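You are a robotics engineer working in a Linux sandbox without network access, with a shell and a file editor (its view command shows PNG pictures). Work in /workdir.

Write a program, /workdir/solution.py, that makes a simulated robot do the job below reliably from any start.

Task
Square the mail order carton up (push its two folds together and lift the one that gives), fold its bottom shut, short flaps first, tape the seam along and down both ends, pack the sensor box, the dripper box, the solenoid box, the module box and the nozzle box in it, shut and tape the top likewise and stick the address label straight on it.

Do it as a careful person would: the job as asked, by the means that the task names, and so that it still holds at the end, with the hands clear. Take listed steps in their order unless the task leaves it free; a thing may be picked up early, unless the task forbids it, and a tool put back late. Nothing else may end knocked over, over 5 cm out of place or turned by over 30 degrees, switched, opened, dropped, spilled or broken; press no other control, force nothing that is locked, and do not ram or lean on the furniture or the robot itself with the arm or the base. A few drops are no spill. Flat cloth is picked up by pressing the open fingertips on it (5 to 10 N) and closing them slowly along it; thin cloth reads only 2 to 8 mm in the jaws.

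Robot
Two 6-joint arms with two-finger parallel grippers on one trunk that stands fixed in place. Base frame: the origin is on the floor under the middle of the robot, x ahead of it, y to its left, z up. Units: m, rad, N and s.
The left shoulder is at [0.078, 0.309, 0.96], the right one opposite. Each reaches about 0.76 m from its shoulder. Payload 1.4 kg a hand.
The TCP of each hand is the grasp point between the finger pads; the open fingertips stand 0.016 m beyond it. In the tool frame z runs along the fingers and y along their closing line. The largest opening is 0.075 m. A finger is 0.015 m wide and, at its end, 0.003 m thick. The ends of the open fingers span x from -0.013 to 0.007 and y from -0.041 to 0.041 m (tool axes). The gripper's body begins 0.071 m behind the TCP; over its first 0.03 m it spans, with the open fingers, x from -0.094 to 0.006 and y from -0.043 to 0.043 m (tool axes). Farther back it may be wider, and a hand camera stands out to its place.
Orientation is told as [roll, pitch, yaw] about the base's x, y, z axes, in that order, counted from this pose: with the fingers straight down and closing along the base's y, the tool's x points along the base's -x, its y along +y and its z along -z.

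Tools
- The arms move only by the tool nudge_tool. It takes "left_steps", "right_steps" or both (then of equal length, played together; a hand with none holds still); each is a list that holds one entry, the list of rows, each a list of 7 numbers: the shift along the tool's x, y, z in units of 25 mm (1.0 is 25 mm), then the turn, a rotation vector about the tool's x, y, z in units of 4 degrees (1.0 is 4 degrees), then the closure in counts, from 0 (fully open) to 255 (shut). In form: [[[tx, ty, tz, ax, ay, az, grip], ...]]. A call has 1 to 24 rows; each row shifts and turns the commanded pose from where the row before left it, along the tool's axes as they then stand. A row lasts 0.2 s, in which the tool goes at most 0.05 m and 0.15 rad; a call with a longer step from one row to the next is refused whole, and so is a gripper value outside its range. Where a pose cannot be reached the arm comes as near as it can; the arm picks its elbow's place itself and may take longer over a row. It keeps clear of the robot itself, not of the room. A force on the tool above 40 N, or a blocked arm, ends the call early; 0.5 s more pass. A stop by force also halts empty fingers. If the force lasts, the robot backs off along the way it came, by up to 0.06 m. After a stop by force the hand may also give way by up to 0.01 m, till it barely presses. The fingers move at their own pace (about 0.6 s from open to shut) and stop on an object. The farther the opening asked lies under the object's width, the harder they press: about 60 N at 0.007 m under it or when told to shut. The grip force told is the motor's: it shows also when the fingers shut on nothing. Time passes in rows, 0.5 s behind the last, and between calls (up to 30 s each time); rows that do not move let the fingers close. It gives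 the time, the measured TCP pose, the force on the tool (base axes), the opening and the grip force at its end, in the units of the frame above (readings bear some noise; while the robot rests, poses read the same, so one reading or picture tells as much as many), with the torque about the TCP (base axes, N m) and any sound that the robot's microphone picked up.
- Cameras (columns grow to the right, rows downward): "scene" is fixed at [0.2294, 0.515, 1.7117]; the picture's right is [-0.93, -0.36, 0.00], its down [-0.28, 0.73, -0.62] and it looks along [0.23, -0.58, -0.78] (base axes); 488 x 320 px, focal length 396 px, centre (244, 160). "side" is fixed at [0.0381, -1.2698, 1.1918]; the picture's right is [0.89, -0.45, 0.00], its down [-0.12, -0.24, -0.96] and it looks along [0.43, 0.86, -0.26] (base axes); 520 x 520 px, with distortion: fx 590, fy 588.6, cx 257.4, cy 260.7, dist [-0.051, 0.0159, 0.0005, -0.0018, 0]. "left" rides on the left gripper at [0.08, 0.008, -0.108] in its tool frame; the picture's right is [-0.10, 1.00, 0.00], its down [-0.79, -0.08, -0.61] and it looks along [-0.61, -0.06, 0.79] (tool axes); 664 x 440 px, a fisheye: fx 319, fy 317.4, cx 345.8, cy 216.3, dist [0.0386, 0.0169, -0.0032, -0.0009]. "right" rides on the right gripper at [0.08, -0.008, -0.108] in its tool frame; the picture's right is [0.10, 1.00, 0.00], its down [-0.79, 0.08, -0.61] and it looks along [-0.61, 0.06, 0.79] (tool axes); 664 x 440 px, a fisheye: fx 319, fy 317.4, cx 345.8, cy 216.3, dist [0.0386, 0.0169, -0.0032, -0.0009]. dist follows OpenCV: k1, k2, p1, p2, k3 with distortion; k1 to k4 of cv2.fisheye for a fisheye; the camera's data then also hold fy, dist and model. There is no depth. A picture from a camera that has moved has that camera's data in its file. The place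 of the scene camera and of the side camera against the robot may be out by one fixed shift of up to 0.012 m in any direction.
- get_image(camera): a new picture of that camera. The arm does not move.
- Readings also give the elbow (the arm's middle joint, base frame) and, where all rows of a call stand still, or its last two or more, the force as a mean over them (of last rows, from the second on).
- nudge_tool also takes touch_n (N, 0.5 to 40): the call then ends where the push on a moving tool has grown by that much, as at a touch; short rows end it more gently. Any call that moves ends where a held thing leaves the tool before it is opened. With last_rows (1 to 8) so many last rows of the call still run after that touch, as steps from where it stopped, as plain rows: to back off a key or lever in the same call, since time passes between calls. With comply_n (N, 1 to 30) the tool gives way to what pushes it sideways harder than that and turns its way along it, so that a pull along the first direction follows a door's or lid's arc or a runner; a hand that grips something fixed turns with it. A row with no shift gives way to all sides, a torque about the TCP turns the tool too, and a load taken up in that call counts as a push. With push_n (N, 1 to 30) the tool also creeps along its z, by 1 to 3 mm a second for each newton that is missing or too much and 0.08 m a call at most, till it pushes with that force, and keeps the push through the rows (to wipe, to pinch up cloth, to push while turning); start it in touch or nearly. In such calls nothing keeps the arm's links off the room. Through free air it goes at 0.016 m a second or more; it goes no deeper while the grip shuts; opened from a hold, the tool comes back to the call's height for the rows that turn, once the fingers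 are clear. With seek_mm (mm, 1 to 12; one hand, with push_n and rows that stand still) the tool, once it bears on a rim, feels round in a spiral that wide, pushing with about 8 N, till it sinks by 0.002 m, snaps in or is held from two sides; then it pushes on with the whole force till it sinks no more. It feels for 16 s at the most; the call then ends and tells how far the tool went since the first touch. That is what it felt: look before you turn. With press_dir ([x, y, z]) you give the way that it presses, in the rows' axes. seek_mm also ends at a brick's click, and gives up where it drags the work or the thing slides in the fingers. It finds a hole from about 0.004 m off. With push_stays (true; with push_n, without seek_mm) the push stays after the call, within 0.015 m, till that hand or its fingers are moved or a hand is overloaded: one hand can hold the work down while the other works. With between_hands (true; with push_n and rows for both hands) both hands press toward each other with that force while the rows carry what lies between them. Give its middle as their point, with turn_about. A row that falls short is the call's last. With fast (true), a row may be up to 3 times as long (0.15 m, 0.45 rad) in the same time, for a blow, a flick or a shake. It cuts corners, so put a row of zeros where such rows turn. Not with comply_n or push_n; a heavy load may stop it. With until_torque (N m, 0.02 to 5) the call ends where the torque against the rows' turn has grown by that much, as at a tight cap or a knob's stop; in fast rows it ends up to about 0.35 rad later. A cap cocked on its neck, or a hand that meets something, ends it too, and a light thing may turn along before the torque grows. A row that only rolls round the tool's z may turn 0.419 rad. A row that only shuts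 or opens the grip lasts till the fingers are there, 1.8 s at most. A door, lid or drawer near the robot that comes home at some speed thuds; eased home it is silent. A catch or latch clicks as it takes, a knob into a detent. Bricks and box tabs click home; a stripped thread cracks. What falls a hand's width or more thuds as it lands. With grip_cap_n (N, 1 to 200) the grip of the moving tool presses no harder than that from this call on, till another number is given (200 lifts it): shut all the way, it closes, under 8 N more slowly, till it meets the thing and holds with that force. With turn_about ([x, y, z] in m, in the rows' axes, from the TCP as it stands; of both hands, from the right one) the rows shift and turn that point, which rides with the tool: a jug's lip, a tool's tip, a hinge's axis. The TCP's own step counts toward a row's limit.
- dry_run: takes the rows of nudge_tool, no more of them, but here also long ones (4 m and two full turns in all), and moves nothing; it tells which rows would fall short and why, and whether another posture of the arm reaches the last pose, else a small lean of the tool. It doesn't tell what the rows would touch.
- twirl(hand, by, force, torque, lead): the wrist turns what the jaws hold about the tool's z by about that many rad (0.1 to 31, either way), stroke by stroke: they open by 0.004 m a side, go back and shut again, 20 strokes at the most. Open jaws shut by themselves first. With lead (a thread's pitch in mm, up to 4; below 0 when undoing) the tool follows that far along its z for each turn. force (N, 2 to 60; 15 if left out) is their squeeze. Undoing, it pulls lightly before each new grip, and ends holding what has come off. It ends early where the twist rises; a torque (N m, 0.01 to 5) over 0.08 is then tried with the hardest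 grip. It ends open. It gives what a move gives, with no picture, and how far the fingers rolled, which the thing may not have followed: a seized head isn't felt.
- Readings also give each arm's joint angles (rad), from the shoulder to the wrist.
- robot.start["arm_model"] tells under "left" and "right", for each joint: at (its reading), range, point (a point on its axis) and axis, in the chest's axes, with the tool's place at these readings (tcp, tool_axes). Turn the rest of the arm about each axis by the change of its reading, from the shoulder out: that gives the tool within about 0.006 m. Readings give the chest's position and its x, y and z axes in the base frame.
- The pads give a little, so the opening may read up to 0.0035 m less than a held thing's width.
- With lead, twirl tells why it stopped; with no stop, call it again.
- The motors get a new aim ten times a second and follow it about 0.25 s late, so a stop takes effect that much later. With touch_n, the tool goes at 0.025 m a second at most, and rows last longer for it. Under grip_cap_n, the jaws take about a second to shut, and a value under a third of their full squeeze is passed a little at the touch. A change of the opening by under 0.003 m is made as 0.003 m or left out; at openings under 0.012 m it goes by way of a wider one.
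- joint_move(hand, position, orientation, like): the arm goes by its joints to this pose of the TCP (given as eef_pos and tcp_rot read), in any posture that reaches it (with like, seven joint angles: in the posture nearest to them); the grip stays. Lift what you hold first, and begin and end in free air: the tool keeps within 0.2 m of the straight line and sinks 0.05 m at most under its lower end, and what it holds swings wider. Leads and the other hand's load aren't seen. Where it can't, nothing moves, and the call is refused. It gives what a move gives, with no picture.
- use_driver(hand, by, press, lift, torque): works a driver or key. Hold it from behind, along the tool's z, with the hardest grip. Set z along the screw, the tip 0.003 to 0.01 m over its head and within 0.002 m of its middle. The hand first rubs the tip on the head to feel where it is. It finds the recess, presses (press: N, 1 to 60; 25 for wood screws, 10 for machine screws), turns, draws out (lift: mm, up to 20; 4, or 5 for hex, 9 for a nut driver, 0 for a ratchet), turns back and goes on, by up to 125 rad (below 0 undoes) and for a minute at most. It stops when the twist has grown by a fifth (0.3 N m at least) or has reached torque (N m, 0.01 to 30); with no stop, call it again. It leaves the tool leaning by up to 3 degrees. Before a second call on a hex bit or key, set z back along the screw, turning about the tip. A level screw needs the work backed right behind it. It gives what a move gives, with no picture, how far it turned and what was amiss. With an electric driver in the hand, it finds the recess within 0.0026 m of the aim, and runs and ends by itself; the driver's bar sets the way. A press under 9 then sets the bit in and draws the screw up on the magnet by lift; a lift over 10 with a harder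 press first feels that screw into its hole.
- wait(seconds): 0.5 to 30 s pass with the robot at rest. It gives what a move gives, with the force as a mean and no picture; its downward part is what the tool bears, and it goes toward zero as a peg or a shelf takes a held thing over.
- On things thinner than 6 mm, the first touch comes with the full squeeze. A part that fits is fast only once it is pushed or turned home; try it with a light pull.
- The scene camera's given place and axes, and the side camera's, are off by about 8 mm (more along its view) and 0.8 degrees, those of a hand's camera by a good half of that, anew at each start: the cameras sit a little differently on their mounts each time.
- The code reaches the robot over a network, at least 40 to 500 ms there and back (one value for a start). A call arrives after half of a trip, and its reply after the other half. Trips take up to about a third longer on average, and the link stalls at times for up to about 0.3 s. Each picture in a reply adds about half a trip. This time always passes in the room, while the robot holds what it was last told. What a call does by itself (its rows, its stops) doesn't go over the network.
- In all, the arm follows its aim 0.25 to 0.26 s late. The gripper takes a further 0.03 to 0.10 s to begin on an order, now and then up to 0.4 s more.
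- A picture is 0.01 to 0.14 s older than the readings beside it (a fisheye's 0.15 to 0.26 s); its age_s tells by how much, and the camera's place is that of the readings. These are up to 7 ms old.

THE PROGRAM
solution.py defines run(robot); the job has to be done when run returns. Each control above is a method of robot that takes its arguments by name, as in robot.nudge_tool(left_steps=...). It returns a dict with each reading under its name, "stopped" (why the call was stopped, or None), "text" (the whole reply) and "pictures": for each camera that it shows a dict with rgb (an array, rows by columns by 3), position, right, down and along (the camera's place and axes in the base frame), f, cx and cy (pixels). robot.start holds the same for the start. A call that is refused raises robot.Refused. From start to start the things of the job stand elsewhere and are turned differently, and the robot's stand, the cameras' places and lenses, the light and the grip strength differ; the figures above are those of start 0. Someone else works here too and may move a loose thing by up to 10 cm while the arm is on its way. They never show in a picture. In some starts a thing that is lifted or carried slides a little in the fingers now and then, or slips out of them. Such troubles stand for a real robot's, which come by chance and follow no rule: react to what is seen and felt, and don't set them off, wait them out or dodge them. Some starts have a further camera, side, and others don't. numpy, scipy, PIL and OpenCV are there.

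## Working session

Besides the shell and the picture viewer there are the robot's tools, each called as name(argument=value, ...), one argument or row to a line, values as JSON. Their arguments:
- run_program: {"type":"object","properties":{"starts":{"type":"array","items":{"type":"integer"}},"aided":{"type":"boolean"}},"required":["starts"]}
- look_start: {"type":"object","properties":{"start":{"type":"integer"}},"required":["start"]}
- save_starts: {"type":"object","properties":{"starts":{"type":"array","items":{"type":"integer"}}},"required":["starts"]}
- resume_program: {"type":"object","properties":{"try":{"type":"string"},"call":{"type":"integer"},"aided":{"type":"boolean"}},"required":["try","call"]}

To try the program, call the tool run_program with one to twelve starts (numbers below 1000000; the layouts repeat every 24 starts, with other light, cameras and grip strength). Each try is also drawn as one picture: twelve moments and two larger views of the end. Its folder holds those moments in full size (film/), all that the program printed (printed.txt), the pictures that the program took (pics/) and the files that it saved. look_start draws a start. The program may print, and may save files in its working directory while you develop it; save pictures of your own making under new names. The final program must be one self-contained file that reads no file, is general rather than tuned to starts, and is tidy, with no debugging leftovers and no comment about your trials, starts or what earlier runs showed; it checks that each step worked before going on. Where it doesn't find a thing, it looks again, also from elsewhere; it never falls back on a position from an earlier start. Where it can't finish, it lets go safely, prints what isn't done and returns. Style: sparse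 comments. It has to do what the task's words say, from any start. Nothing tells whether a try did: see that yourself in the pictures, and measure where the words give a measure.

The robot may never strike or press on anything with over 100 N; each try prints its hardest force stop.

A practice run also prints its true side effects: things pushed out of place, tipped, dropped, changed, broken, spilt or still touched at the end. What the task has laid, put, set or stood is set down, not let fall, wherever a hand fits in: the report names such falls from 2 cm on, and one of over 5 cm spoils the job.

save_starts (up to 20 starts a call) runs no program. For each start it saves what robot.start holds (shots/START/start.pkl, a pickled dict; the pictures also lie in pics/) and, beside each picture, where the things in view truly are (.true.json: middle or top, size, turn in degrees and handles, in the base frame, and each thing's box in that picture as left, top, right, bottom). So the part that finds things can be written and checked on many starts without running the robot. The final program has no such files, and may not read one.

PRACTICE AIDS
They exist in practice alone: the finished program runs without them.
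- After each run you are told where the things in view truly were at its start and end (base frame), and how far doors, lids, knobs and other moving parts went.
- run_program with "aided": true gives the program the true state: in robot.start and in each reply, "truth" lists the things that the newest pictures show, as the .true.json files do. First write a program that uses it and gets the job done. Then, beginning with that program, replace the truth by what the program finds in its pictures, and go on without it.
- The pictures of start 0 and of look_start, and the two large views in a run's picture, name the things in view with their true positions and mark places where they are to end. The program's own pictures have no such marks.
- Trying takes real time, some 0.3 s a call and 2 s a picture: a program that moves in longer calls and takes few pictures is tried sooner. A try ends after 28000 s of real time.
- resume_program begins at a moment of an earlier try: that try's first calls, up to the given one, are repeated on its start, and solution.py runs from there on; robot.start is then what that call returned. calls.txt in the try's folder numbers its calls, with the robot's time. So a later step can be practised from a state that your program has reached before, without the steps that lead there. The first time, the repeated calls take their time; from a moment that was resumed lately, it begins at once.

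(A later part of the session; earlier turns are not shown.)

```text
truly, parts that move: mail order carton left bottom flap turns from 90 (shut) to 0 (open) degrees: 0 at the start, 0 to 0.4 on the way, 0.3 at the end; mail order carton front bottom flap turns from 90 (shut) to 0 (open) degrees: 0 at the start, 0 to 0 on the way, 0 at the end; mail order carton left wall turns from 90 (shut) to 0 (open) degrees: 2 at the start, 2 to 2 on the way, 2 at the end; mail order carton back bottom flap turns from 90 (shut) to 0 (open) degrees: 0 at the start, 0 to 0.4 on the way, 0.4 at the end; mail order carton right bottom flap turns from 90 (shut) to 0 (open) degrees: -0 at the start, -0.1 to -0 on the way, -0.1 at the end; mail order carton back wall turns from 90 (shut) to 0 (open) degrees: 178 at the start, 178 to 178 on the way, 178 at the end; mail order carton left top flap turns from 90 (shut) to 0 (open) degrees: 0 at the start, 0 to 0.2 on the way, 0.2 at the end; mail order carton right wall turns from 90 (shut) to 0 (open) degrees: 2 at the start, 2 to 2 on the way, 2 at the end

start 3: the program ran to its end; ended at 931 s after 526 calls; force stops 0; side effects: none; picture: runs/063_start3/film.png
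truly, at the start (base frame, m): mail order carton middle [0.53, -0.245, 0.742], turned -90.0 degrees; sensor box middle [0.587, 0.0, 0.76], turned -88.0 degrees; mail order carton inside top [0.485, -0.245, 0.828], turned -90.0 degrees; dripper box middle [0.639, 0.126, 0.757], turned -41.0 degrees; solenoid box middle [0.43, 0.147, 0.76], turned -106.0 degrees; module box middle [0.412, -0.013, 0.756], turned 79.0 degrees; nozzle box middle [0.539, 0.147, 0.755], turned 47.0 degrees; address label middle [0.705, -0.005, 0.815], turned -90.0 degrees; mail order carton left bottom flap middle [0.44, -0.21, 0.749], turned to 0.0 degrees (shut 90.0, open 0.0); mail order carton front bottom flap middle [0.436, -0.245, 0.742], turned to 0.0 degrees (shut 90.0, open 0.0); mail order carton left wall middle [0.53, -0.21, 0.749], turned to 2.0 degrees (shut 90.0, open 0.0); mail order carton back bottom flap middle [0.436, -0.415, 0.752], turned to 0.0 degrees (shut 90.0, open 0.0); mail order carton left top flap middle [0.62, -0.21, 0.749], turned to 0.0 degrees (shut 90.0, open 0.0); mail order carton right bottom flap middle [0.44, -0.45, 0.745], turned to -0.0 degrees (shut 90.0, open 0.0); mail order carton front top flap middle [0.624, -0.245, 0.742], turned to 0.0 degrees (shut 90.0, open 0.0); mail order carton back wall middle [0.53, -0.415, 0.752], turned to 178.0 degrees (shut 90.0, open 0.0)
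truly, at the end (base frame, m): mail order carton middle [0.517, -0.176, 0.876], turned 1.0 degrees; sensor box middle [0.553, 0.073, 0.76], turned -54.0 degrees; mail order carton inside top [0.517, -0.09, 0.921], turned 1.0 degrees; dripper box middle [0.639, 0.126, 0.757], turned -41.0 degrees; solenoid box middle [0.43, 0.147, 0.76], turned -106.0 degrees; module box middle [0.525, 0.208, 0.756], turned 140.0 degrees; nozzle box middle [0.574, 0.283, 0.755], turned -3.0 degrees; address label middle [0.705, -0.005, 0.815], turned -90.0 degrees; red tape gun middle [0.441, -0.652, 0.769], turned 21.0 degrees; mail order carton left wall middle [0.396, -0.091, 0.876], turned to 89.3 degrees (shut 90.0, open 0.0); mail order carton left bottom flap middle [0.439, -0.091, 0.923], turned to 90.5 degrees (shut 90.0, open 0.0); mail order carton front bottom flap middle [0.517, -0.133, 0.927], turned to 90.2 degrees (shut 90.0, open 0.0); mail order carton front top flap middle [0.517, -0.176, 0.783], turned to 0.7 degrees (shut 90.0, open 0.0); mail order carton left top flap middle [0.396, -0.091, 0.787], turned to 0.3 degrees (shut 90.0, open 0.0)
truly, parts that move: mail order carton left bottom flap turns from 90 (shut) to 0 (open) degrees: 0 at the start, 0 to 151.4 on the way, 90.5 at the end; mail order carton front bottom flap turns from 90 (shut) to 0 (open) degrees: 0 at the start, -3.2 to 90.3 on the way, 90.2 at the end; mail order carton left wall turns from 90 (shut) to 0 (open) degrees: 2 at the start, 2 to 91.9 on the way, 89.3 at the end; mail order carton back bottom flap turns from 90 (shut) to 0 (open) degrees: 0 at the start, -2.7 to 90.3 on the way, 90.2 at the end; mail order carton left top flap turns from 90 (shut) to 0 (open) degrees: 0 at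 the start, 0 to 0.3 on the way, 0.3 at the end; mail order carton right bottom flap turns from 90 (shut) to 0 (open) degrees: -0 at the start, -0 to 143.5 on the way, 90 at the end; mail order carton front top flap turns from 90 (shut) to 0 (open) degrees: 0 at the start, -0.5 to 2.6 on the way, 0.7 at the end; mail order carton back wall turns from 90 (shut) to 0 (open) degrees: 178 at the start, 45 to 178 on the way, 90.7 at the end

start 4: the program ran to its end; ended at 600 s after 336 calls; force stops 0; side effects: none; picture: runs/063_start4/film.png
truly, at the start (base frame, m): mail order carton middle [0.46, -0.242, 0.742], turned -72.0 degrees; sensor box middle [0.558, -0.025, 0.76], turned 76.0 degrees; mail order carton inside top [0.418, -0.255, 0.828], turned -72.0 degrees; dripper box middle [0.46, 0.0, 0.757], turned -95.0 degrees; solenoid box middle [0.425, 0.097, 0.76], turned -121.0 degrees; module box middle [0.407, 0.188, 0.756], turned -84.0 degrees; nozzle box middle [0.659, 0.097, 0.755], turned 88.0 degrees; address label middle [0.752, -0.027, 0.815], turned -86.0 degrees; mail order carton left bottom flap middle [0.364, -0.236, 0.749], turned to 0.0 degrees (shut 90.0, open 0.0); mail order carton front bottom flap middle [0.371, -0.27, 0.742], turned to 0.0 degrees (shut 90.0, open 0.0); mail order carton left wall middle [0.45, -0.208, 0.749], turned to 2.0 degrees (shut 90.0, open 0.0); mail order carton left top flap middle [0.535, -0.181, 0.749], turned to 0.0 degrees (shut 90.0, open 0.0); mail order carton back bottom flap middle [0.423, -0.432, 0.752], turned to 0.0 degrees (shut 90.0, open 0.0); mail order carton front top flap middle [0.55, -0.213, 0.742], turned to 0.0 degrees (shut 90.0, open 0.0); mail order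 carton back wall middle [0.512, -0.403, 0.752], turned to 178.0 degrees (shut 90.0, open 0.0); mail order carton right bottom flap middle [0.437, -0.464, 0.745], turned to -0.0 degrees (shut 90.0, open 0.0)
truly, at the end (base frame, m): mail order carton middle [0.624, -0.212, 0.742], turned -111.0 degrees; sensor box middle [0.422, 0.346, 0.76], turned -22.0 degrees; mail order carton inside top [0.583, -0.196, 0.829], turned -111.0 degrees; dripper box middle [0.547, 0.118, 0.757], turned -20.0 degrees; solenoid box middle [0.523, 0.271, 0.76], turned 148.0 degrees; module box middle [0.407, 0.188, 0.756], turned -84.0 degrees; nozzle box middle [0.601, 0.35, 0.755], turned 155.0 degrees; address label middle [0.752, -0.027, 0.815], turned -86.0 degrees; red tape gun middle [0.435, -0.667, 0.769], turned 18.0 degrees
truly, parts that move: mail order carton left bottom flap turns from 90 (shut) to 0 (open) degrees: 0 at the start, -0.3 to 0.5 on the way, 0.4 at the end; mail order carton front bottom flap turns from 90 (shut) to 0 (open) degrees: 0 at the start, 0 to 0.3 on the way, -0 at the end; mail order carton left wall turns from 90 (shut) to 0 (open) degrees: 2 at the start, 2 to 4.6 on the way, 2 at the end; mail order carton left top flap turns from 90 (shut) to 0 (open) degrees: 0 at the start, 0 to 0.2 on the way, 0.2 at the end; mail order carton back bottom flap turns from 90 (shut) to 0 (open) degrees: 0 at the start, 0 to 0.4 on the way, 0.2 at the end; mail order carton front top flap turns from 90 (shut) to 0 (open) degrees: 0 at the start, 0 to 0.1 on the way, 0.1 at the end; mail order carton back wall turns from 90 (shut) to 0 (open) degrees: 178 at the start, 175.4 to 178 on the way, 178 at the end; mail order carton right bottom flap turns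 from 90 (shut) to 0 (open) degrees: -0 at the start, -0.1 to -0 on the way, -0 at the end

start 5: the program ran to its end; ended at 2019 s after 1472 calls; force stops 0; side effects: order module is still touched; picture: runs/063_start5/film.png
truly, at the start (base frame, m): sensor box middle [0.582, 0.032, 0.76], turned 86.0 degrees; mail order carton inside top [0.484, -0.199, 0.828], turned -101.0 degrees; dripper box middle [0.383, -0.021, 0.757], turned -74.0 degrees; solenoid box middle [0.511, 0.118, 0.76], turned -178.0 degrees; module box middle [0.408, 0.111, 0.756], turned 179.0 degrees; nozzle box middle [0.39, 0.219, 0.755], turned -162.0 degrees; address label middle [0.668, 0.022, 0.815], turned -83.0 degrees; mail order carton front bottom flap middle [0.436, -0.19, 0.742], turned to 0.0 degrees (shut 90.0, open 0.0); mail order carton left bottom flap middle [0.447, -0.156, 0.749], turned to 0.0 degrees (shut 90.0, open 0.0); mail order carton back bottom flap middle [0.403, -0.356, 0.752], turned to 0.0 degrees (shut 90.0, open 0.0); mail order carton right bottom flap middle [0.4, -0.392, 0.745], turned to -0.0 degrees (shut 90.0, open 0.0); mail order carton left wall middle [0.535, -0.174, 0.749], turned to 2.0 degrees (shut 90.0, open 0.0); mail order carton back wall middle [0.495, -0.375, 0.752], turned to 178.0 degrees (shut 90.0, open 0.0); mail order carton right wall middle [0.488, -0.409, 0.745], turned to 2.0 degrees (shut 90.0, open 0.0); mail order carton left top flap middle [0.623, -0.191, 0.749], turned to 0.0 degrees (shut 90.0, open 0.0); mail order carton front top flap middle [0.62, -0.226, 0.742], turned to 0.0 degrees (shut 90.0, open 0.0)
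truly, at the end (base frame, m): mail order carton middle [0.491, -0.001, 0.792], turned -45.0 degrees; sensor box middle [0.582, 0.037, 0.76], turned 87.0 degrees; mail order carton inside top [0.429, -0.063, 0.748], turned -45.0 degrees; dripper box middle [0.524, 0.248, 0.757], turned -6.0 degrees; solenoid box middle [0.511, 0.118, 0.76], turned -178.0 degrees; module box middle [0.295, 0.454, 0.958], turned -145.0 degrees; nozzle box middle [0.39, 0.219, 0.755], turned -162.0 degrees; address label middle [0.671, 0.026, 0.815], turned -83.0 degrees; red tape gun middle [0.407, -0.701, 0.769], turned 11.0 degrees; mail order carton left top flap middle [0.343, 0.023, 0.882], turned to 0.4 degrees (shut 90.0, open 0.0)
truly, parts that move: mail order carton front bottom flap turns from 90 (shut) to 0 (open) degrees: 0 at the start, -2.9 to 90.6 on the way, 90.4 at the end; mail order carton left bottom flap turns from 90 (shut) to 0 (open) degrees: 0 at the start, 0 to 158.9 on the way, 92.1 at the end; mail order carton back bottom flap turns from 90 (shut) to 0 (open) degrees: 0 at the start, -4.8 to 90.6 on the way, 90.4 at the end; mail order carton right bottom flap turns from 90 (shut) to 0 (open) degrees: -0 at the start, -2 to 139.9 on the way, 91.5 at the end; mail order carton left wall turns from 90 (shut) to 0 (open) degrees: 2 at the start, 2 to 90.1 on the way, 89.7 at the end; mail order carton back wall turns from 90 (shut) to 0 (open) degrees: 178 at the start, 45.6 to 178 on the way, 90.3 at the end; mail order carton right wall turns from 90 (shut) to 0 (open) degrees: 2 at the start, 2 to 134.4 on the way, 89.7 at the end; mail order carton left top flap turns from 90 (shut) to 0 (open) degrees: 0 at the start, 0 to 0.4 on the way, 0.4 at the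 end

start 6: the program ran to its end; ended at 1005 s after 548 calls; force stops 0; side effects: none; picture: runs/063_start6/film.png
truly, at the start (base frame, m): mail order carton middle [0.461, -0.129, 0.742], turned -59.0 degrees; sensor box middle [0.58, 0.258, 0.76], turned 21.0 degrees; mail order carton inside top [0.423, -0.151, 0.828], turned -59.0 degrees; dripper box middle [0.492, 0.107, 0.757], turned -104.0 degrees; solenoid box middle [0.452, 0.204, 0.76], turned 73.0 degrees; module box middle [0.399, 0.083, 0.756], turned -86.0 degrees; nozzle box middle [0.454, 0.322, 0.755], turned 147.0 degrees; address label middle [0.686, 0.12, 0.815], turned -107.0 degrees; mail order carton left bottom flap middle [0.366, -0.144, 0.749], turned to 0.0 degrees (shut 90.0, open 0.0); mail order carton front bottom flap middle [0.381, -0.176, 0.742], turned to 0.0 degrees (shut 90.0, open 0.0); mail order carton left wall middle [0.443, -0.098, 0.749], turned to 2.0 degrees (shut 90.0, open 0.0); mail order carton left top flap middle [0.521, -0.053, 0.749], turned to 0.0 degrees (shut 90.0, open 0.0); mail order carton front top flap middle [0.542, -0.081, 0.742], turned to 0.0 degrees (shut 90.0, open 0.0); mail order carton back bottom flap middle [0.467, -0.323, 0.752], turned to 0.0 degrees (shut 90.0, open 0.0); mail order carton back wall middle [0.548, -0.275, 0.752], turned to 178.0 degrees (shut 90.0, open 0.0); mail order carton right bottom flap middle [0.488, -0.351, 0.745], turned to -0.0 degrees (shut 90.0, open 0.0)
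truly, at the end (base frame, m): mail order carton middle [0.524, -0.183, 0.876], turned 0.0 degrees; sensor box middle [0.58, 0.258, 0.76], turned 21.0 degrees; mail order carton inside top [0.523, -0.096, 0.921], turned 0.0 degrees; dripper box middle [0.491, 0.449, 0.757], turned -161.0 degrees; solenoid box middle [0.452, 0.204, 0.76], turned 73.0 degrees; module box middle [0.367, 0.449, 0.756], turned 25.0 degrees; nozzle box middle [0.454, 0.322, 0.755], turned 147.0 degrees; address label middle [0.686, 0.12, 0.815], turned -107.0 degrees; red tape gun middle [0.435, -0.659, 0.769], turned 20.0 degrees; mail order carton left wall middle [0.401, -0.096, 0.876], turned to 90.2 degrees (shut 90.0, open 0.0); mail order carton left bottom flap middle [0.444, -0.096, 0.923], turned to 90.5 degrees (shut 90.0, open 0.0); mail order carton front bottom flap middle [0.524, -0.14, 0.927], turned to 90.2 degrees (shut 90.0, open 0.0); mail order carton front top flap middle [0.524, -0.183, 0.783], turned to -0.0 degrees (shut 90.0, open 0.0); mail order carton left top flap middle [0.401, -0.096, 0.787], turned to 0.0 degrees (shut 90.0, open 0.0)
truly, parts that move: mail order carton left bottom flap turns from 90 (shut) to 0 (open) degrees: 0 at the start, 0 to 151.2 on the way, 90.5 at the end; mail order carton front bottom flap turns from 90 (shut) to 0 (open) degrees: 0 at the start, -2.7 to 90.3 on the way, 90.2 at the end; mail order carton left wall turns from 90 (shut) to 0 (open) degrees: 2 at the start, 2 to 91.7 on the way, 90.2 at the end; mail order carton left top flap turns from 90 (shut) to 0 (open) degrees: 0 at the start, 0 to 0 on the way, 0 at the end; mail order carton front top flap turns from 90 (shut) to 0 (open) degrees: 0 at the start, -0.1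 to 2.6 on the way, -0 at the end; mail order carton back bottom flap turns from 90 (shut) to 0 (open) degrees: 0 at the start, -2.5 to 90.3 on the way, 90.2 at the end; mail order carton back wall turns from 90 (shut) to 0 (open) degrees: 178 at the start, 46.1 to 178 on the way, 89.8 at the end; mail order carton right bottom flap turns from 90 (shut) to 0 (open) degrees: -0 at the start, -0.1 to 133.2 on the way, 89.9 at the end

start 7: the program ran to its end; ended at 720 s after 396 calls; force stops 3, the hardest at 59 N; side effects: none; picture: runs/063_start7/film.png
truly, at the start (base frame, m): mail order carton middle [0.402, -0.117, 0.742], turned -75.0 degrees; sensor box middle [0.495, 0.292, 0.76], turned -174.0 degrees; mail order carton inside top [0.359, -0.129, 0.828], turned -75.0 degrees; dripper box middle [0.507, 0.105, 0.757], turned -145.0 degrees; solenoid box middle [0.408, 0.159, 0.76], turned -130.0 degrees; module box middle [0.315, 0.149, 0.756], turned 112.0 degrees; nozzle box middle [0.379, 0.294, 0.755], turned -18.0 degrees; address label middle [0.611, 0.147, 0.815], turned -79.0 degrees; mail order carton left bottom flap middle [0.306, -0.107, 0.749], turned to 0.0 degrees (shut 90.0, open 0.0); mail order carton left wall middle [0.393, -0.083, 0.749], turned to 2.0 degrees (shut 90.0, open 0.0); mail order carton front bottom flap middle [0.312, -0.142, 0.742], turned to 0.0 degrees (shut 90.0, open 0.0); mail order carton left top flap middle [0.48, -0.059, 0.749], turned to 0.0 degrees (shut 90.0, open 0.0); mail order carton front top flap middle [0.493, -0.092, 0.742], turned to 0.0 degrees (shut 90.0, open 0.0); mail order carton back bottom flap middle [0.357, -0.306, 0.752], turned to 0.0 degrees (shut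 90.0, open 0.0); mail order carton back wall middle [0.447, -0.281, 0.752], turned to 178.0 degrees (shut 90.0, open 0.0); mail order carton right bottom flap middle [0.37, -0.338, 0.745], turned to -0.0 degrees (shut 90.0, open 0.0)
truly, at the end (base frame, m): mail order carton middle [0.614, -0.17, 0.742], turned -95.0 degrees; sensor box middle [0.495, 0.292, 0.76], turned -174.0 degrees; mail order carton inside top [0.57, -0.166, 0.828], turned -95.0 degrees; dripper box middle [0.606, 0.369, 0.757], turned -144.0 degrees; solenoid box middle [0.536, 0.436, 0.76], turned 176.0 degrees; module box middle [0.315, 0.149, 0.756], turned 112.0 degrees; nozzle box middle [0.379, 0.294, 0.755], turned -18.0 degrees; address label middle [0.611, 0.147, 0.815], turned -79.0 degrees; mail order carton right bottom flap middle [0.507, -0.367, 0.745], turned to -0.1 degrees (shut 90.0, open 0.0); mail order carton back bottom flap middle [0.506, -0.331, 0.751], turned to 0.4 degrees (shut 90.0, open 0.0); red tape gun middle [0.397, -0.703, 0.769], turned 10.0 degrees; mail order carton right wall middle [0.596, -0.375, 0.745], turned to 2.0 degrees (shut 90.0, open 0.0); mail order carton back wall middle [0.599, -0.339, 0.752], turned to 178.0 degrees (shut 90.0, open 0.0); mail order carton front bottom flap middle [0.521, -0.162, 0.742], turned to 0.0 degrees (shut 90.0, open 0.0)
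truly, parts that move: mail order carton left bottom flap turns from 90 (shut) to 0 (open) degrees: 0 at the start, -0.6 to 1.1 on the way, 0.3 at the end; mail order carton left wall turns from 90 (shut) to 0 (open) degrees: 2 at the start, 2 to 2 on the way, 2 at the end; mail order carton front bottom flap turns from 90 (shut) to 0 (open) degrees: 0 at the start, -0.7 to 0.3 on the way, 0 at the end; mail order carton left top flap turns from 90 (shut) to 0 (open) degrees: 0 at the start, -0.6 to 0 on the way, -0.2 at the end; mail order carton front top flap turns from 90 (shut) to 0 (open) degrees: 0 at the start, 0 to 0.9 on the way, 0.2 at the end; mail order carton back bottom flap turns from 90 (shut) to 0 (open) degrees: 0 at the start, 0 to 0.4 on the way, 0.4 at the end; mail order carton back wall turns from 90 (shut) to 0 (open) degrees: 178 at the start, 178 to 178 on the way, 178 at the end; mail order carton right bottom flap turns from 90 (shut) to 0 (open) degrees: -0 at the start, -0.2 to -0 on the way, -0.1 at the end

start 8: the program ran to its end; ended at 2489 s after 1356 calls; force stops 0; side effects: none; picture: runs/063_start8/film.png
truly, at the start (base frame, m): mail order carton middle [0.366, -0.134, 0.742], turned -80.0 degrees; sensor box middle [0.511, 0.138, 0.76], turned -112.0 degrees; mail order carton inside top [0.322, -0.142, 0.828], turned -80.0 degrees; dripper box middle [0.415, 0.063, 0.757], turned -79.0 degrees; solenoid box middle [0.32, 0.293, 0.76], turned -159.0 degrees; module box middle [0.406, 0.162, 0.756], turned 171.0 degrees; nozzle box middle [0.502, 0.236, 0.755], turned 171.0 degrees; address label middle [0.623, 0.099, 0.815], turned -93.0 degrees; mail order carton left bottom flap middle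 [0.271, -0.116, 0.749], turned to 0.0 degrees (shut 90.0, open 0.0); mail order carton left wall middle [0.359, -0.1, 0.749], turned to 2.0 degrees (shut 90.0, open 0.0); mail order carton front bottom flap middle [0.273, -0.151, 0.742], turned to 0.0 degrees (shut 90.0, open 0.0); mail order carton left top flap middle [0.448, -0.084, 0.749], turned to 0.0 degrees (shut 90.0, open 0.0); mail order carton front top flap middle [0.458, -0.118, 0.742], turned to 0.0 degrees (shut 90.0, open 0.0); mail order carton back bottom flap middle [0.304, -0.318, 0.752], turned to 0.0 degrees (shut 90.0, open 0.0); mail order carton back wall middle [0.396, -0.302, 0.752], turned to 178.0 degrees (shut 90.0, open 0.0); mail order carton right bottom flap middle [0.314, -0.352, 0.745], turned to -0.0 degrees (shut 90.0, open 0.0)
truly, at the end (base frame, m): mail order carton middle [0.487, -0.008, 0.792], turned -21.0 degrees; address label middle [0.623, 0.099, 0.815], turned -93.0 degrees; red tape gun middle [0.38, -0.695, 0.769], turned 10.0 degrees
truly, parts that move: mail order carton left bottom flap turns from 90 (shut) to 0 (open) degrees: 0 at the start, -0.1 to 156.3 on the way, 89.8 at the end; mail order carton left wall turns from 90 (shut) to 0 (open) degrees: 2 at the start, 2 to 92.2 on the way, 88.1 at the end; mail order carton front bottom flap turns from 90 (shut) to 0 (open) degrees: 0 at the start, -3.2 to 90.4 on the way, 90 at the end; mail order carton left top flap turns from 90 (shut) to 0 (open) degrees: 0 at the start, -4.4 to 150.1 on the way, 90.4 at the end; mail order carton front top flap turns from 90 (shut) to 0 (open) degrees: 0 at the start, -1.3 to 90.3 on the way, 87.9 at the end; mail order carton back bottom flap turns from 90 (shut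) to 0 (open) degrees: 0 at the start, -12.3 to 90.3 on the way, 90 at the end; mail order carton back wall turns from 90 (shut) to 0 (open) degrees: 178 at the start, 46.6 to 178 on the way, 91.9 at the end; mail order carton right bottom flap turns from 90 (shut) to 0 (open) degrees: -0 at the start, -1.5 to 145.4 on the way, 89.7 at the end

start 9: the program ran to its end; ended at 531 s after 303 calls; force stops 0; side effects: none; picture: runs/063_start9/film.png
truly, at the start (base frame, m): mail order carton middle [0.501, -0.16, 0.742], turned -116.0 degrees; sensor box middle [0.504, 0.069, 0.76], turned -71.0 degrees; mail order carton inside top [0.461, -0.141, 0.828], turned -116.0 degrees; dripper box middle [0.329, 0.141, 0.757], turned 96.0 degrees; solenoid box middle [0.597, 0.243, 0.76], turned -109.0 degrees; module box middle [0.413, 0.103, 0.756], turned -74.0 degrees; nozzle box middle [0.513, 0.246, 0.755], turned -175.0 degrees; address label middle [0.625, 0.104, 0.815], turned -109.0 degrees; mail order carton front bottom flap middle [0.417, -0.12, 0.742], turned to 0.0 degrees (shut 90.0, open 0.0); mail order carton left bottom flap middle [0.436, -0.09, 0.749], turned to 0.0 degrees (shut 90.0, open 0.0); mail order carton back bottom flap middle [0.343, -0.273, 0.752], turned to 0.0 degrees (shut 90.0, open 0.0); mail order carton right bottom flap middle [0.331, -0.306, 0.745], turned to -0.0 degrees (shut 90.0, open 0.0); mail order carton left wall middle [0.517, -0.129, 0.749], turned to 2.0 degrees (shut 90.0, open 0.0); mail order carton back wall middle [0.428, -0.313, 0.752], turned to 178.0 degrees (shut 90.0, open 0.0); mail order carton right wall middle [0.412, -0.345, 0.745], turned to 2.0 degrees (shut 90.0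, open 0.0); mail order carton left top flap middle [0.598, -0.168, 0.749], turned to 0.0 degrees (shut 90.0, open 0.0)
truly, at the end (base frame, m): sensor box middle [0.625, 0.306, 0.76], turned -1.0 degrees; mail order carton inside top [0.579, -0.217, 0.829], turned -108.0 degrees; dripper box middle [0.329, 0.141, 0.757], turned 96.0 degrees; solenoid box middle [0.596, 0.407, 0.76], turned -141.0 degrees; module box middle [0.473, 0.403, 0.756], turned -167.0 degrees; nozzle box middle [0.513, 0.246, 0.755], turned -175.0 degrees; address label middle [0.625, 0.104, 0.815], turned -109.0 degrees; red tape gun middle [0.387, -0.675, 0.769], turned 20.0 degrees; mail order carton right bottom flap middle [0.472, -0.398, 0.745], turned to -0.1 degrees (shut 90.0, open 0.0); mail order carton back bottom flap middle [0.48, -0.363, 0.752], turned to 0.0 degrees (shut 90.0, open 0.0)
truly, parts that move: mail order carton front bottom flap turns from 90 (shut) to 0 (open) degrees: 0 at the start, 0 to 0 on the way, -0 at the end; mail order carton left bottom flap turns from 90 (shut) to 0 (open) degrees: 0 at the start, 0 to 0.4 on the way, 0.3 at the end; mail order carton back bottom flap turns from 90 (shut) to 0 (open) degrees: 0 at the start, 0 to 0.2 on the way, 0 at the end; mail order carton right bottom flap turns from 90 (shut) to 0 (open) degrees: -0 at the start, -0.1 to -0 on the way, -0.1 at the end; mail order carton left wall turns from 90 (shut) to 0 (open) degrees: 2 at the start, 2 to 2 on the way, 2 at the end; mail order carton back wall turns from 90 (shut) to 0 (open) degrees: 178 at the start, 178 to 178 on the way, 178 at the end; mail order carton right wall turns from 90 (shut) to 0 (open) degrees: 2 at the start, 2 to 2 on the way, 2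 at the end; mail order carton left top flap turns from 90 (shut) to 0 (open) degrees: 0 at the start, 0 to 0.1 on the way, 0.1 at the end

start 10: the program ran to its end; ended at 2044 s after 1500 calls; force stops 0; side effects: order nozzle is still touched; picture: runs/063_start10/film.png
truly, at the start (base frame, m): mail order carton middle [0.526, -0.219, 0.742], turned -82.0 degrees; sensor box middle [0.499, 0.104, 0.76], turned 153.0 degrees; mail order carton inside top [0.481, -0.225, 0.828], turned -82.0 degrees; dripper box middle [0.456, -0.008, 0.757], turned -29.0 degrees; solenoid box middle [0.35, 0.16, 0.76], turned -77.0 degrees; module box middle [0.475, 0.235, 0.756], turned -54.0 degrees; nozzle box middle [0.35, 0.066, 0.755], turned -151.0 degrees; address label middle [0.614, 0.084, 0.815], turned -100.0 degrees; mail order carton left bottom flap middle [0.431, -0.197, 0.749], turned to 0.0 degrees (shut 90.0, open 0.0); mail order carton front bottom flap middle [0.433, -0.233, 0.742], turned to 0.0 degrees (shut 90.0, open 0.0); mail order carton left wall middle [0.52, -0.184, 0.749], turned to 2.0 degrees (shut 90.0, open 0.0); mail order carton back bottom flap middle [0.457, -0.401, 0.752], turned to 0.0 degrees (shut 90.0, open 0.0); mail order carton right bottom flap middle [0.466, -0.435, 0.745], turned to -0.0 degrees (shut 90.0, open 0.0); mail order carton back wall middle [0.55, -0.387, 0.752], turned to 178.0 degrees (shut 90.0, open 0.0); mail order carton left top flap middle [0.609, -0.171, 0.749], turned to 0.0 degrees (shut 90.0, open 0.0); mail order carton front top flap middle [0.618, -0.205, 0.742], turned to 0.0 degrees (shut 90.0, open 0.0)
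truly, at the end (base frame, m): mail order carton middle [0.453, -0.04, 0.792], turned -57.0 degrees; sensor box middle [0.499, 0.104, 0.76], turned 153.0 degrees; mail order carton inside top [0.381, -0.088, 0.748], turned -57.0 degrees; dripper box middle [0.592, 0.237, 0.757], turned 43.0 degrees; solenoid box middle [0.35, 0.16, 0.76], turned -77.0 degrees; module box middle [0.453, -0.142, 0.763], turned -56.0 degrees; nozzle box middle [0.259, 0.437, 0.946], turned 35.0 degrees; address label middle [0.614, 0.084, 0.815], turned -100.0 degrees; mail order carton left top flap middle [0.315, 0.012, 0.882], turned to 0.1 degrees (shut 90.0, open 0.0)
truly, parts that move: mail order carton left bottom flap turns from 90 (shut) to 0 (open) degrees: 0 at the start, 0 to 155.1 on the way, 89.9 at the end; mail order carton front bottom flap turns from 90 (shut) to 0 (open) degrees: 0 at the start, -2.4 to 90.4 on the way, 90.2 at the end; mail order carton left wall turns from 90 (shut) to 0 (open) degrees: 2 at the start, 2 to 95.7 on the way, 88.4 at the end; mail order carton back bottom flap turns from 90 (shut) to 0 (open) degrees: 0 at the start, -5.3 to 90.3 on the way, 90.2 at the end; mail order carton right bottom flap turns from 90 (shut) to 0 (open) degrees: -0 at the start, -0 to 146.1 on the way, 89.9 at the end; mail order carton back wall turns from 90 (shut) to 0 (open) degrees: 178 at the start, 45 to 178 on the way, 91.6 at the end; mail order carton left top flap turns from 90 (shut) to 0 (open) degrees: 0 at the start, 0 to 0.1 on the way, 0.1 at the end; mail order carton front top flap turns from 90 (shut) to 0 (open) degrees: 0 at the start, -0.5 to 4.8 on the way, 1.7 at the end

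start 11: the program ran to its end; ended at 799 s after 363 calls; force stops 0; side effects: none; picture: runs/063_start11/film.png
truly, at the start (base frame, m): mail order carton middle [0.459, -0.104, 0.742], turned -93.0 degrees; sensor box middle [0.457, 0.218, 0.76], turned 141.0 degrees; mail order carton inside top [0.415, -0.102, 0.828], turned -93.0 degrees; dripper box middle [0.479, 0.103, 0.757], turned -106.0 degrees; solenoid box middle [0.421, 0.32, 0.76], turned -122.0 degrees; module box middle [0.375, 0.075, 0.756], turned 104.0 degrees; nozzle box middle [0.56, 0.21, 0.755], turned -112.0 degrees; address label middle [0.671, 0.084, 0.815], turned -81.0 degrees; mail order carton front bottom flap middle [0.366, -0.1, 0.742], turned to 0.0 degrees (shut 90.0, open 0.0); mail order carton left bottom flap middle [0.371, -0.065, 0.749], turned to 0.0 degrees (shut 90.0, open 0.0); mail order carton back bottom flap middle [0.358, -0.27, 0.752], turned to 0.0 degrees (shut 90.0, open 0.0); mail order carton left wall middle [0.461, -0.069, 0.749], turned to 2.0 degrees (shut 90.0, open 0.0); mail order carton right bottom flap middle [0.36, -0.305, 0.745], turned to -0.0 degrees (shut 90.0, open 0.0); mail order carton back wall middle [0.452, -0.274, 0.752], turned to 178.0 degrees (shut 90.0, open 0.0); mail order carton right wall middle [0.45, -0.309, 0.745], turned to 2.0 degrees (shut 90.0, open 0.0); mail order carton left top flap middle [0.551, -0.073, 0.749], turned to 0.0 degrees (shut 90.0, open 0.0)
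truly, at the end (base frame, m): mail order carton middle [0.459, -0.104, 0.742], turned -93.0 degrees; sensor box middle [0.457, 0.218, 0.76], turned 141.0 degrees; mail order carton inside top [0.415, -0.102, 0.828], turned -93.0 degrees; dripper box middle [0.479, 0.103, 0.757], turned -106.0 degrees; solenoid box middle [0.421, 0.32, 0.76], turned -122.0 degrees; module box middle [0.375, 0.075, 0.756], turned 104.0 degrees; nozzle box middle [0.56, 0.21, 0.755], turned -112.0 degrees; address label middle [0.671, 0.084, 0.815], turned -81.0 degrees; mail order carton right bottom flap middle [0.36, -0.305, 0.745], turned to -0.0 degrees (shut 90.0, open 0.0); mail order carton back bottom flap middle [0.358, -0.27, 0.752], turned to 0.0 degrees (shut 90.0, open 0.0); mail order carton right wall middle [0.45, -0.309, 0.745], turned to 2.0 degrees (shut 90.0, open 0.0); mail order carton back wall middle [0.452, -0.274, 0.752], turned to 178.0 degrees (shut 90.0, open 0.0); mail order carton right top flap middle [0.54, -0.313, 0.745], turned to -0.0 degrees (shut 90.0, open 0.0); red tape gun middle [0.563, -0.5, 0.769], turned -12.0 degrees; mail order carton back top flap middle [0.546, -0.278, 0.752], turned to 0.0 degrees (shut 90.0, open 0.0); mail order carton front bottom flap middle [0.366, -0.1, 0.742], turned to 0.0 degrees (shut 90.0, open 0.0)
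truly, parts that move: mail order carton front bottom flap turns from 90 (shut) to 0 (open) degrees: 0 at the start, 0 to 0 on the way, 0 at the end; mail order carton left bottom flap turns from 90 (shut) to 0 (open) degrees: 0 at the start, 0 to 0 on the way, 0 at the end; mail order carton back bottom flap turns from 90 (shut) to 0 (open) degrees: 0 at the start, 0 to 0 on the way, 0 at the end; mail order carton left wall turns from 90 (shut) to 0 (open) degrees: 2 at the start, 2 to 2 on the way, 2 at the end; mail order carton right bottom flap turns from 90 (shut) to 0 (open) degrees: -0 at the start, -0 to -0 on the way, -0 at the end; mail order carton back wall turns from 90 (shut) to 0 (open) degrees: 178 at the start, 178 to 178 on the way, 178 at the end; mail order carton right wall turns from 90 (shut) to 0 (open) degrees: 2 at the start, 2 to 2 on the way, 2 at the end; mail order carton left top flap turns from 90 (shut) to 0 (open) degrees: 0 at the start, 0 to 0 on the way, 0 at the end
```

```bash
cd /workdir; for s in 0 1 2 3 4 5 6 7 8 9 10 11; do echo "=== $s"; grep -h "Couldn\|Gave\|Error\|END" runs/063_start$s/log.txt | cut -c1-150 | awk '{c[$0]++; if(c[$0]==1) o[n++]=$0} END{for(i=0;i<n;i++) print c[o[i]], o[i]}'; done
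```

```text
=== 0
2 Couldn't make room: a move was stopped
1 Couldn't turn the tape gun round: the gun isn't where it was
6 Couldn't set the sensor box down: the right arm finds no free way
1 Gave up trying to set the sensor box down
1 END t 411 cpu 59 taped 0 packed 0 gun 0 label 0
=== 1
1 Couldn't push the flat carton into reach: the carton isn't where it was
2 Couldn't push the flat carton into reach: the right arm has no posture for pushing the flat carton
1 Couldn't turn the tape gun round: the gun isn't where it was
1 Gave up trying to push the flat carton into reach
1 END t 424 cpu 29 taped 0 packed 0 gun 0 label 0
=== 2
1 Gave up trying to push the flat carton into reach
1 END t 458 cpu 18 taped 0 packed 0 gun 0 label 0
=== 3
1 Gave up trying to slide the carton round
1 END t 931 cpu 30 taped 1 packed 0 gun 0 label 0
=== 4
1 Gave up trying to push the flat carton into reach
1 END t 600 cpu 25 taped 0 packed 0 gun 0 label 0
=== 5
1 Couldn't stand the carton up: the carton isn't where it was
1 Couldn't turn the tape gun round: the right arm has no posture for moving the tape gun
1 Couldn't pack the module box: the module box doesn't go down into its place
27 Couldn't look things over: the sensor isn't found
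1 Couldn't look things over: the dripper isn't found
1 Gave up trying to look things over
1 END t 2019 cpu 105 taped 1 packed 0 gun 0 label 0
=== 6
1 Gave up trying to slide the carton round
1 END t 1005 cpu 31 taped 1 packed 0 gun 0 label 0
=== 7
2 Couldn't square the carton up: a move was stopped
1 Couldn't look things over: a move was stopped
1 Gave up trying to push the flat carton into reach
1 END t 720 cpu 31 taped 0 packed 0 gun 0 label 0
=== 8
1 Couldn't stand the carton up: the carton isn't where it was
1 Couldn't stand the carton on its bottom: the carton isn't where it was
1 Couldn't slide the carton to close the top: the carton isn't where it was
3 Couldn't bend a long top flap: the carton isn't where it was
6 Couldn't tape the top: the tape gun doesn't get over the edge
1 Gave up trying to tape the top
1 END t 2489 cpu 65 taped 1 packed 5 gun 0 label 0
=== 9
1 Gave up trying to push the flat carton into reach
1 END t 531 cpu 25 taped 0 packed 0 gun 0 label 0
=== 10
1 Couldn't pack the nozzle box: the nozzle box doesn't go down into its place
27 Couldn't look things over: the sensor isn't found
1 Couldn't turn the tape gun round: the right arm has no posture for moving the tape gun
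1 Couldn't turn the tape gun round: the gun isn't where it was
1 Couldn't pack the nozzle box: the carton isn't where it was
1 Gave up trying to look things over
1 END t 2044 cpu 110 taped 1 packed 1 gun 0 label 0
=== 11
6 Couldn't find the flat carton: the right hand's camera doesn't see the flat carton
1 Gave up trying to find the flat carton
1 END t 798 cpu 14 taped 0 packed 0 gun 0 label 0
```

```bash
cd /workdir && grep -v "roll \|heard" runs/063_start8/log.txt | cut -c1-175 | head -150
```

```text
[0 0s] == find the flat carton
[63 127s] == find the things on the table
  [73] board 0.82 [ 0.766 -0.18 ]
  [73] seek feeder [0.616 0.1   0.815] | share 0.58 err 2 mm 2 deg
  [78] seek feeder [0.616 0.1   0.815] | share 0.71 err 3 mm 0 deg
  [78] seek gun [ 0.563 -0.499  0.769] | share 0.88 err 2 mm 1 deg
  [78] seek sensor [0.503 0.139 0.76 ] | share 0.60 err 1 mm 1 deg
  [78] seek dripper [0.408 0.064 0.757] | share 0.86 err 1 mm 1 deg
  [78] seek solenoid [0.312 0.293 0.76 ] | share 0.83 err 2 mm 2 deg
  [78] seek module [0.398 0.163 0.756] | share 0.64 err 0 mm 1 deg
  [78] seek nozzle [0.494 0.237 0.755] | share 0.68 err 2 mm 1 deg
[78 151s] == turn the tape gun round
move gun [ 0.38 -0.7 ] 9.999999999999998 tilt 29.999999999999996 askew [0. 0. 0.] 2.0 1.9006314687890293
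  [83] glance gun [ 0.563 -0.499  0.769] | share 0.63 err 10 mm 2 deg BAD moved 2
gun gap 0.0217
  [90] gun held  gun off [2. 2. 3.]
  [98] seek gun [ 0.381 -0.701  0.769] | share 0.65 err 4 mm 0 deg
[98 183s] == make room
restage solenoid left 1.0 [0. 0.]
  [101] glance solenoid [0.312 0.293 0.76 ] | share 0.83 err 4 mm 0 deg moved 2
took solenoid 0.0445 [-1.   0.4  4.1]
   to [0.493 0.45 ]
  [107] carry  solenoid off [-3. -2. -4.]
  [112] seek solenoid [0.494 0.449 0.76 ] | share 0.92 err 2 mm 0 deg
restage sensor left 0.97 [0. 0.]
  [117] glance sensor [0.503 0.139 0.76 ] | share 0.33 err 30 mm 1 deg BAD moved 1
took sensor 0.049 [-2.3  1.4  3.8]
   to [0.293 0.45 ]
  [123] carry  sensor off [ 1. -3.  2.]
  [128] seek sensor [0.292 0.448 0.76 ] | share 0.30 err 14 mm 7 deg BAD
  [131] seek sensor [0.292 0.448 0.76 ] | share 0.72 err 2 mm 0 deg
restage dripper left 1.0 [0. 0.]
  [135] glance dripper [0.408 0.064 0.757] | share 0.91 err 3 mm 0 deg moved 1
took dripper 0.0471 [ 0.8 -0.7  3.3]
   to [0.518 0.35 ]
  [141] carry  dripper off [-3. -1. -1.]
  [146] seek dripper [0.515 0.352 0.757] | share 0.87 err 1 mm 0 deg
restage sensor left 1.0 [0. 0.]
  [149] glance sensor [0.292 0.448 0.76 ] | share 0.17 err 27 mm 40 deg BAD moved 2
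took sensor 0.049 [-0.3 -1.3  3.1]
   to [0.368 0.45 ]
  [155] carry  sensor off [-4. -2. -4.]
  [160] seek sensor [0.366 0.447 0.76 ] | share 0.70 err 4 mm 0 deg
[160 282s] == push the flat carton into reach
flat [ 0.359 -0.134] -0.06 0.16 -24.0
  [163] confirm lies 0.374 -0.217 yaw 10 sh 2 fl [0 0 0 0] [0 0 0 0] | share 0.80 err 1 mm 0.0 deg sh 0 [0 0 0 0]
  [172] see lies 0.384 -0.267 yaw 11 sh 2 fl [0 0 0 0] [0 0 0 0] | share 0.94 err 0 mm 0.1 deg sh -0 [0 0 0 0]
[172 304s] == push the flat carton into reach
flat [ 0.367 -0.184] 0.0 0.16 -27.999999999999996
  [177] confirm lies 0.384 -0.267 yaw 11 sh 2 fl [0 0 0 0] [0 0 0 0] | share 0.91 err 1 mm 0.2 deg sh -0 [0 0 0 0]
  [188] see lies 0.545 -0.264 yaw -13 sh 2 fl [0 0 0 0] [0 0 0 0] | share 0.97 err 2 mm 0.1 deg sh 0 [0 0 0 0]
[188 330s] == square the carton up
ramp 58.90687398787239 70.0 55.0 59.99999999999999
  [193] confirm lies 0.545 -0.264 yaw -13 sh 2 fl [0 0 0 0] [0 0 0 0] | share 0.80 err 2 mm 0.2 deg sh 0 [0 0 0 0]
  [214] see lies 0.575 -0.192 yaw -10 sh 61 fl [0 0 0 0] [0 0 0 0] | share 0.84 err 1 mm 0.3 deg sh 0 [0 0 0 0]
[214 386s] == square the carton up
ramp 57.21021567930675 65.0 55.0 75.0
  [219] confirm lies 0.575 -0.192 yaw -10 sh 61 fl [0 0 0 0] [0 0 0 0] | share 0.67 err 2 mm 0.1 deg sh 0 [0 0 0 0]
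  [240] see lies 0.582 -0.153 yaw -10 sh 89 fl [0 0 0 0] [0 0 0 0] | share 0.86 err 2 mm 0.2 deg sh -0 [0 0 0 0]
[240 448s] == stand the carton up
  [247] confirm lies 0.578 -0.149 yaw -10 sh 91 fl [3 0 9 0] [0 0 0 0] TILT 3 | share 0.59 err 5 mm 0.8 deg sh -2 [0 0 0 0] BAD
  [259] see lies 0.586 -0.185 yaw -13 sh 67 fl [ 1 -2  2  0] [0 0 0 0] | share 0.07 err 44 mm 91.0 deg sh 21 [0 0 0 0] BAD
[259 488s] == square the carton up
ramp 55.56856451047321 70.0 55.0 75.0
  [264] confirm lies 0.586 -0.185 yaw -13 sh 67 fl [ 1 -2  2  0] [0 0 0 0] | share 0.69 err 2 mm 0.7 deg sh 0 [0 0 0 0]
  [285] see lies 0.597 -0.156 yaw -12 sh 89 fl [ 1 -1  1  1] [0 0 0 0] | share 0.77 err 1 mm 0.6 deg sh -0 [0 0 0 0]
[285 547s] == stand the carton up
  [292] confirm lies 0.579 -0.176 yaw -12 sh 74 fl [ 5 -1  3  1] [0 0 0 1] TILT 7 | share 0.28 err 12 mm 0.3 deg sh 15 [ 0  0  0 -1] BAD
Couldn't stand the carton up: the carton isn't where it was
[292 562s] == look things over
  [299] see lies 0.587 -0.182 yaw -13 sh 73 fl [ 1 -1  2  1] [0 0 0 1] | share 0.82 err 1 mm 0.2 deg sh 0 [0 0 0 0]
  [302] seek gun [ 0.381 -0.701  0.769] | share 0.76 err 3 mm 2 deg
  [305] seek sensor [0.366 0.447 0.76 ] | share 0.13 err 32 mm 5 deg BAD
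  [308] seek sensor [0.366 0.447 0.76 ] | share 0.66 err 3 mm 0 deg
  [311] seek dripper [0.515 0.352 0.757] | share 0.51 err 7 mm 5 deg
  [314] seek dripper [0.515 0.352 0.757] | share 0.84 err 1 mm 0 deg
  [317] seek solenoid [0.494 0.449 0.76 ] | share 0.86 err 1 mm 0 deg
  [320] seek module [0.456 0.192 0.756] | share 0.71 err 4 mm 2 deg
  [323] seek nozzle [0.494 0.237 0.755] | share 0.64 err 3 mm 0 deg
[323 591s] == stand the carton up
  [331] confirm lies 0.587 -0.182 yaw -13 sh 73 fl [ 1 -1  2  1] [0 0 0 1] | share 0.78 err 1 mm 0.5 deg sh 0 [0 0 0 0]
  [343] see up0 0.456 -0.127 yaw -61 sh 77 fl [ 1 -1  0  1] [0 0 0 1] | share 0.86 err 0 mm 0.1 deg sh 0 [0 0 0 0]
[343 640s] == bend a short bottom flap
crease 1 right 0.96 55.0
  [348] confirm up0 0.456 -0.127 yaw -61 sh 77 fl [ 1 -1  0  1] [0 0 0 1] | share 0.88 err 1 mm 0.2 deg sh 1 [ 0  0  0 -1]
  [360] see up0 0.469 -0.119 yaw -69 sh 86 fl [ 1 29 -2  1] [0 0 0 1] | share 0.93 err 1 mm 0.0 deg sh -0 [0 1 1 0]
[360 678s] == bend a short bottom flap
crease 3 right 1.0 45.0
  [364] confirm up0 0.469 -0.119 yaw -69 sh 86 fl [ 1 29 -2  1] [0 0 0 1] | share 0.93 err 1 mm 0.2 deg sh 0 [-1  1  0  1]
  [376] see up0 0.465 -0.117 yaw -68 sh 85 fl [-2 29 -2 22] [0 0 0 1] | share 0.91 err 0 mm 0.0 deg sh 0 [0 1 0 0]
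[376 715s] == fold the short bottom flaps
  [382] confirm up0 0.465 -0.117 yaw -68 sh 85 fl [-2 29 -2 22] [0 0 0 1] | share 0.81 err 1 mm 0.2 deg sh -0 [-1  1  0 -1]
  [391] held up0 0.464 -0.115 yaw -69 sh 88 fl [ -2 145  -2 156] [0 0 0 1]
  [397] see up0 0.464 -0.114 yaw -69 sh 88 fl [-2 91 -2 94] [0 0 0 1] | share 0.89 err 1 mm 0.5 deg sh 0 [-1  0  0 -1]
[397 749s] == slide the carton to close the bottom
slide left 0.5905604897606805
  [402] confirm up0 0.464 -0.115 yaw -69 sh 88 fl [-2 91 -2 94] [1 0 0 1] | share 0.78 err 1 mm 0.6 deg sh 1 [-1  1  0  0]
  [413] see up0 0.458 -0.142 yaw -35 sh 88 fl [-1 87 -1 94] [0 0 0 1] | share 0.90 err 0 mm 0.0 deg sh -0 [-1  0 -1  1]
[413 778s] == bend a long bottom flap
crease 0 left 0.76 65.0
  [417] confirm up0 0.458 -0.142 yaw -35 sh 88 fl [-1 87 -1 94] [1 0 0 1] | share 0.73 err 1 mm 0.0 deg sh 0 [-1  2  0  1]
  [430] see up0 0.461 -0.137 yaw -35 sh 88 fl [35 87 -1 94] [0 0 0 1] | share 0.89 err 0 mm 0.0 deg sh -0 [ 1  0 -1  0]
[430 818s] == bend a long bottom flap
crease 2 right 1.0 65.0
  [436] confirm up0 0.461 -0.137 yaw -35 sh 88 fl [35 87 -1 94] [0 0 0 1] | share 0.92 err 0 mm 0.1 deg sh 0 [0 0 0 0]
  [450] see up0 0.466 -0.130 yaw -34 sh 88 fl [35 88 36 94] [0 0 1 1] | share 0.90 err 1 mm 0.1 deg sh -0 [1 1 1 0]
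[450 866s] == fold the long bottom flaps
  [458] confirm up0 0.467 -0.130 yaw -34 sh 88 fl [35 88 36 94] [0 0 1 1] | share 0.87 err 0 mm 0.3 deg sh 1 [-1  0  0  0]
  [464] held up0 0.465 -0.133 yaw -34 sh 88 fl [90 90 90 94] [0 0 0 1]
  [470] see up0 0.466 -0.131 yaw -34 sh 88 fl [53 89 53 94] [0 0 2 1] | share 0.85 err 1 mm 0.2 deg sh 0 [ 1 -1  1  0]
[470 898s] == tape the bottom
  [478] glance gun [ 0.381 -0.701  0.769] | share 0.76 err 5 mm 0 deg moved 3
gun gap 0.0217
  [486] gun held  gun off [-3. -3.  1.]
  [489] see up0 0.466 -0.131 yaw -34 sh 88 fl [53 89 53 94] [0 0 0 1] | share 0.91 err 0 mm 0.5 deg sh 1 [ 0  1  0 -1]
hold 1.0 0.034 [-0.845  0.568 -0.124 -1.316 -0.158 -0.253]
  [492] confirm up0 0.466 -0.131 yaw -34 sh 88 fl [53 89 53 94] [0 0 0 1] | share 0.77 err 2 mm 0.2 deg sh 0 [0 2 1 0]
  [506] mid tape up0 0.462 -0.138 yaw -34 sh 88 fl [90 91 90 94] [ 0  0 -4  1] gun off [-3. -1. -1.]
hold 1.0 0.025 [-0.526  0.721 -0.121 -1.712  0.779  0.254]
  [534] seek gun [ 0.379 -0.699  0.769] | share 0.69 err 1 mm 0 deg
  [540] see up0 0.467 -0.132 yaw -33 sh 88 fl [90 91 90 94] [1 0 0 1] | share 0.87 err 1 mm 0.4 deg sh -0 [20 17 18 11] BAD
[545 1057s] == slide the carton round
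wall left -1.0 -29.999999999999996 40.0 0.007297979976287096
wall right -1.0 0.0 29.999999999999996 0.016234001064819738
  [551] confirm up0 0.467 -0.132 yaw -33 sh 88 fl [90 91 90 94] [1 0 1 1] | share 0.86 err 1 mm 1.0 deg sh -1 [-1  0  0  0]
  [565] see up0 0.471 -0.100 yaw 1 sh 88 fl [90 90 90 94] [1 0 1 1] | share 0.91 err 0 mm 0.5 deg sh -0 [28 15 11  5] BAD
[565 1090s] == tip the carton over
ramp [38.274 37.969 38.274 38.791 46.957 47.905]
  [570] confirm up0 0.471 -0.100 yaw 1 sh 88 fl [90 90 90 94] [0 0 1 1] | share 0.77 err 1 mm 0.2 deg sh -0 [0 0 0 0]
  [584] see lies 0.471 -0.290 yaw -85 sh 88 fl [90 90 90 92] [1 0 1 1] | share 0.90 err 1 mm 0.3 deg sh 0 [0 0 0 0]
[584 1129s] == stand the carton on its bottom
  [590] confirm lies 0.469 -0.271 yaw -81 sh 88 fl [90 90 90 92] [5 0 9 1] TILT 6 | share 0.62 err 5 mm 0.2 deg sh 0 [0 0 0 2] BAD
Couldn't stand the carton on its bottom: the carton isn't where it was
[590 1139s] == look things over
  [597] see lies 0.469 -0.276 yaw -81 sh 88 fl [90 90 90 92] [1 0 1 1] | share 0.73 err 1 mm 0.1 deg sh 1 [4 0 8 0]
  [600] seek gun [ 0.379 -0.699  0.769] | share 0.75 err 3 mm 4 deg
  [603] seek sensor [0.366 0.447 0.76 ] | share 0.40 err 19 mm 1 deg BAD
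  [606] seek sensor [0.366 0.447 0.76 ] | share 0.80 err 4 mm 0 deg
  [609] seek dripper [0.515 0.352 0.757] | share 0.47 err 11 mm 14 deg BAD
  [612] seek dripper [0.515 0.352 0.757] | share 0.92 err 1 mm 0 deg
  [615] seek solenoid [0.494 0.449 0.76 ] | share 0.88 err 2 mm 1 deg
  [618] seek module [0.456 0.192 0.756] | share 0.71 err 8 mm 1 deg
  [621] seek nozzle [0.494 0.237 0.755] | share 0.45 err 2 mm 1 deg
  [626] seek nozzle [0.494 0.237 0.755] | share 0.64 err 3 mm 0 deg
[626 1175s] == stand the carton on its bottom
  [633] confirm lies 0.471 -0.283 yaw -83 sh 88 fl [90 90 90 92] [1 0 1 1] | share 0.54 err 0 mm 0.1 deg sh 1 [0 0 0 0] BAD
  [645] see up1 0.434 -0.059 yaw -45 sh 88 fl [90 90 90 90] [1 0 0 1] | share 0.93 err 2 mm 0.2 deg sh 0 [-1  1  0 -1]
[645 1220s] == pack the module box
pack module 0.22 tilt 40.0 [-0.022  0.     0.007]
   tight reaching into the carton left 0.08
```

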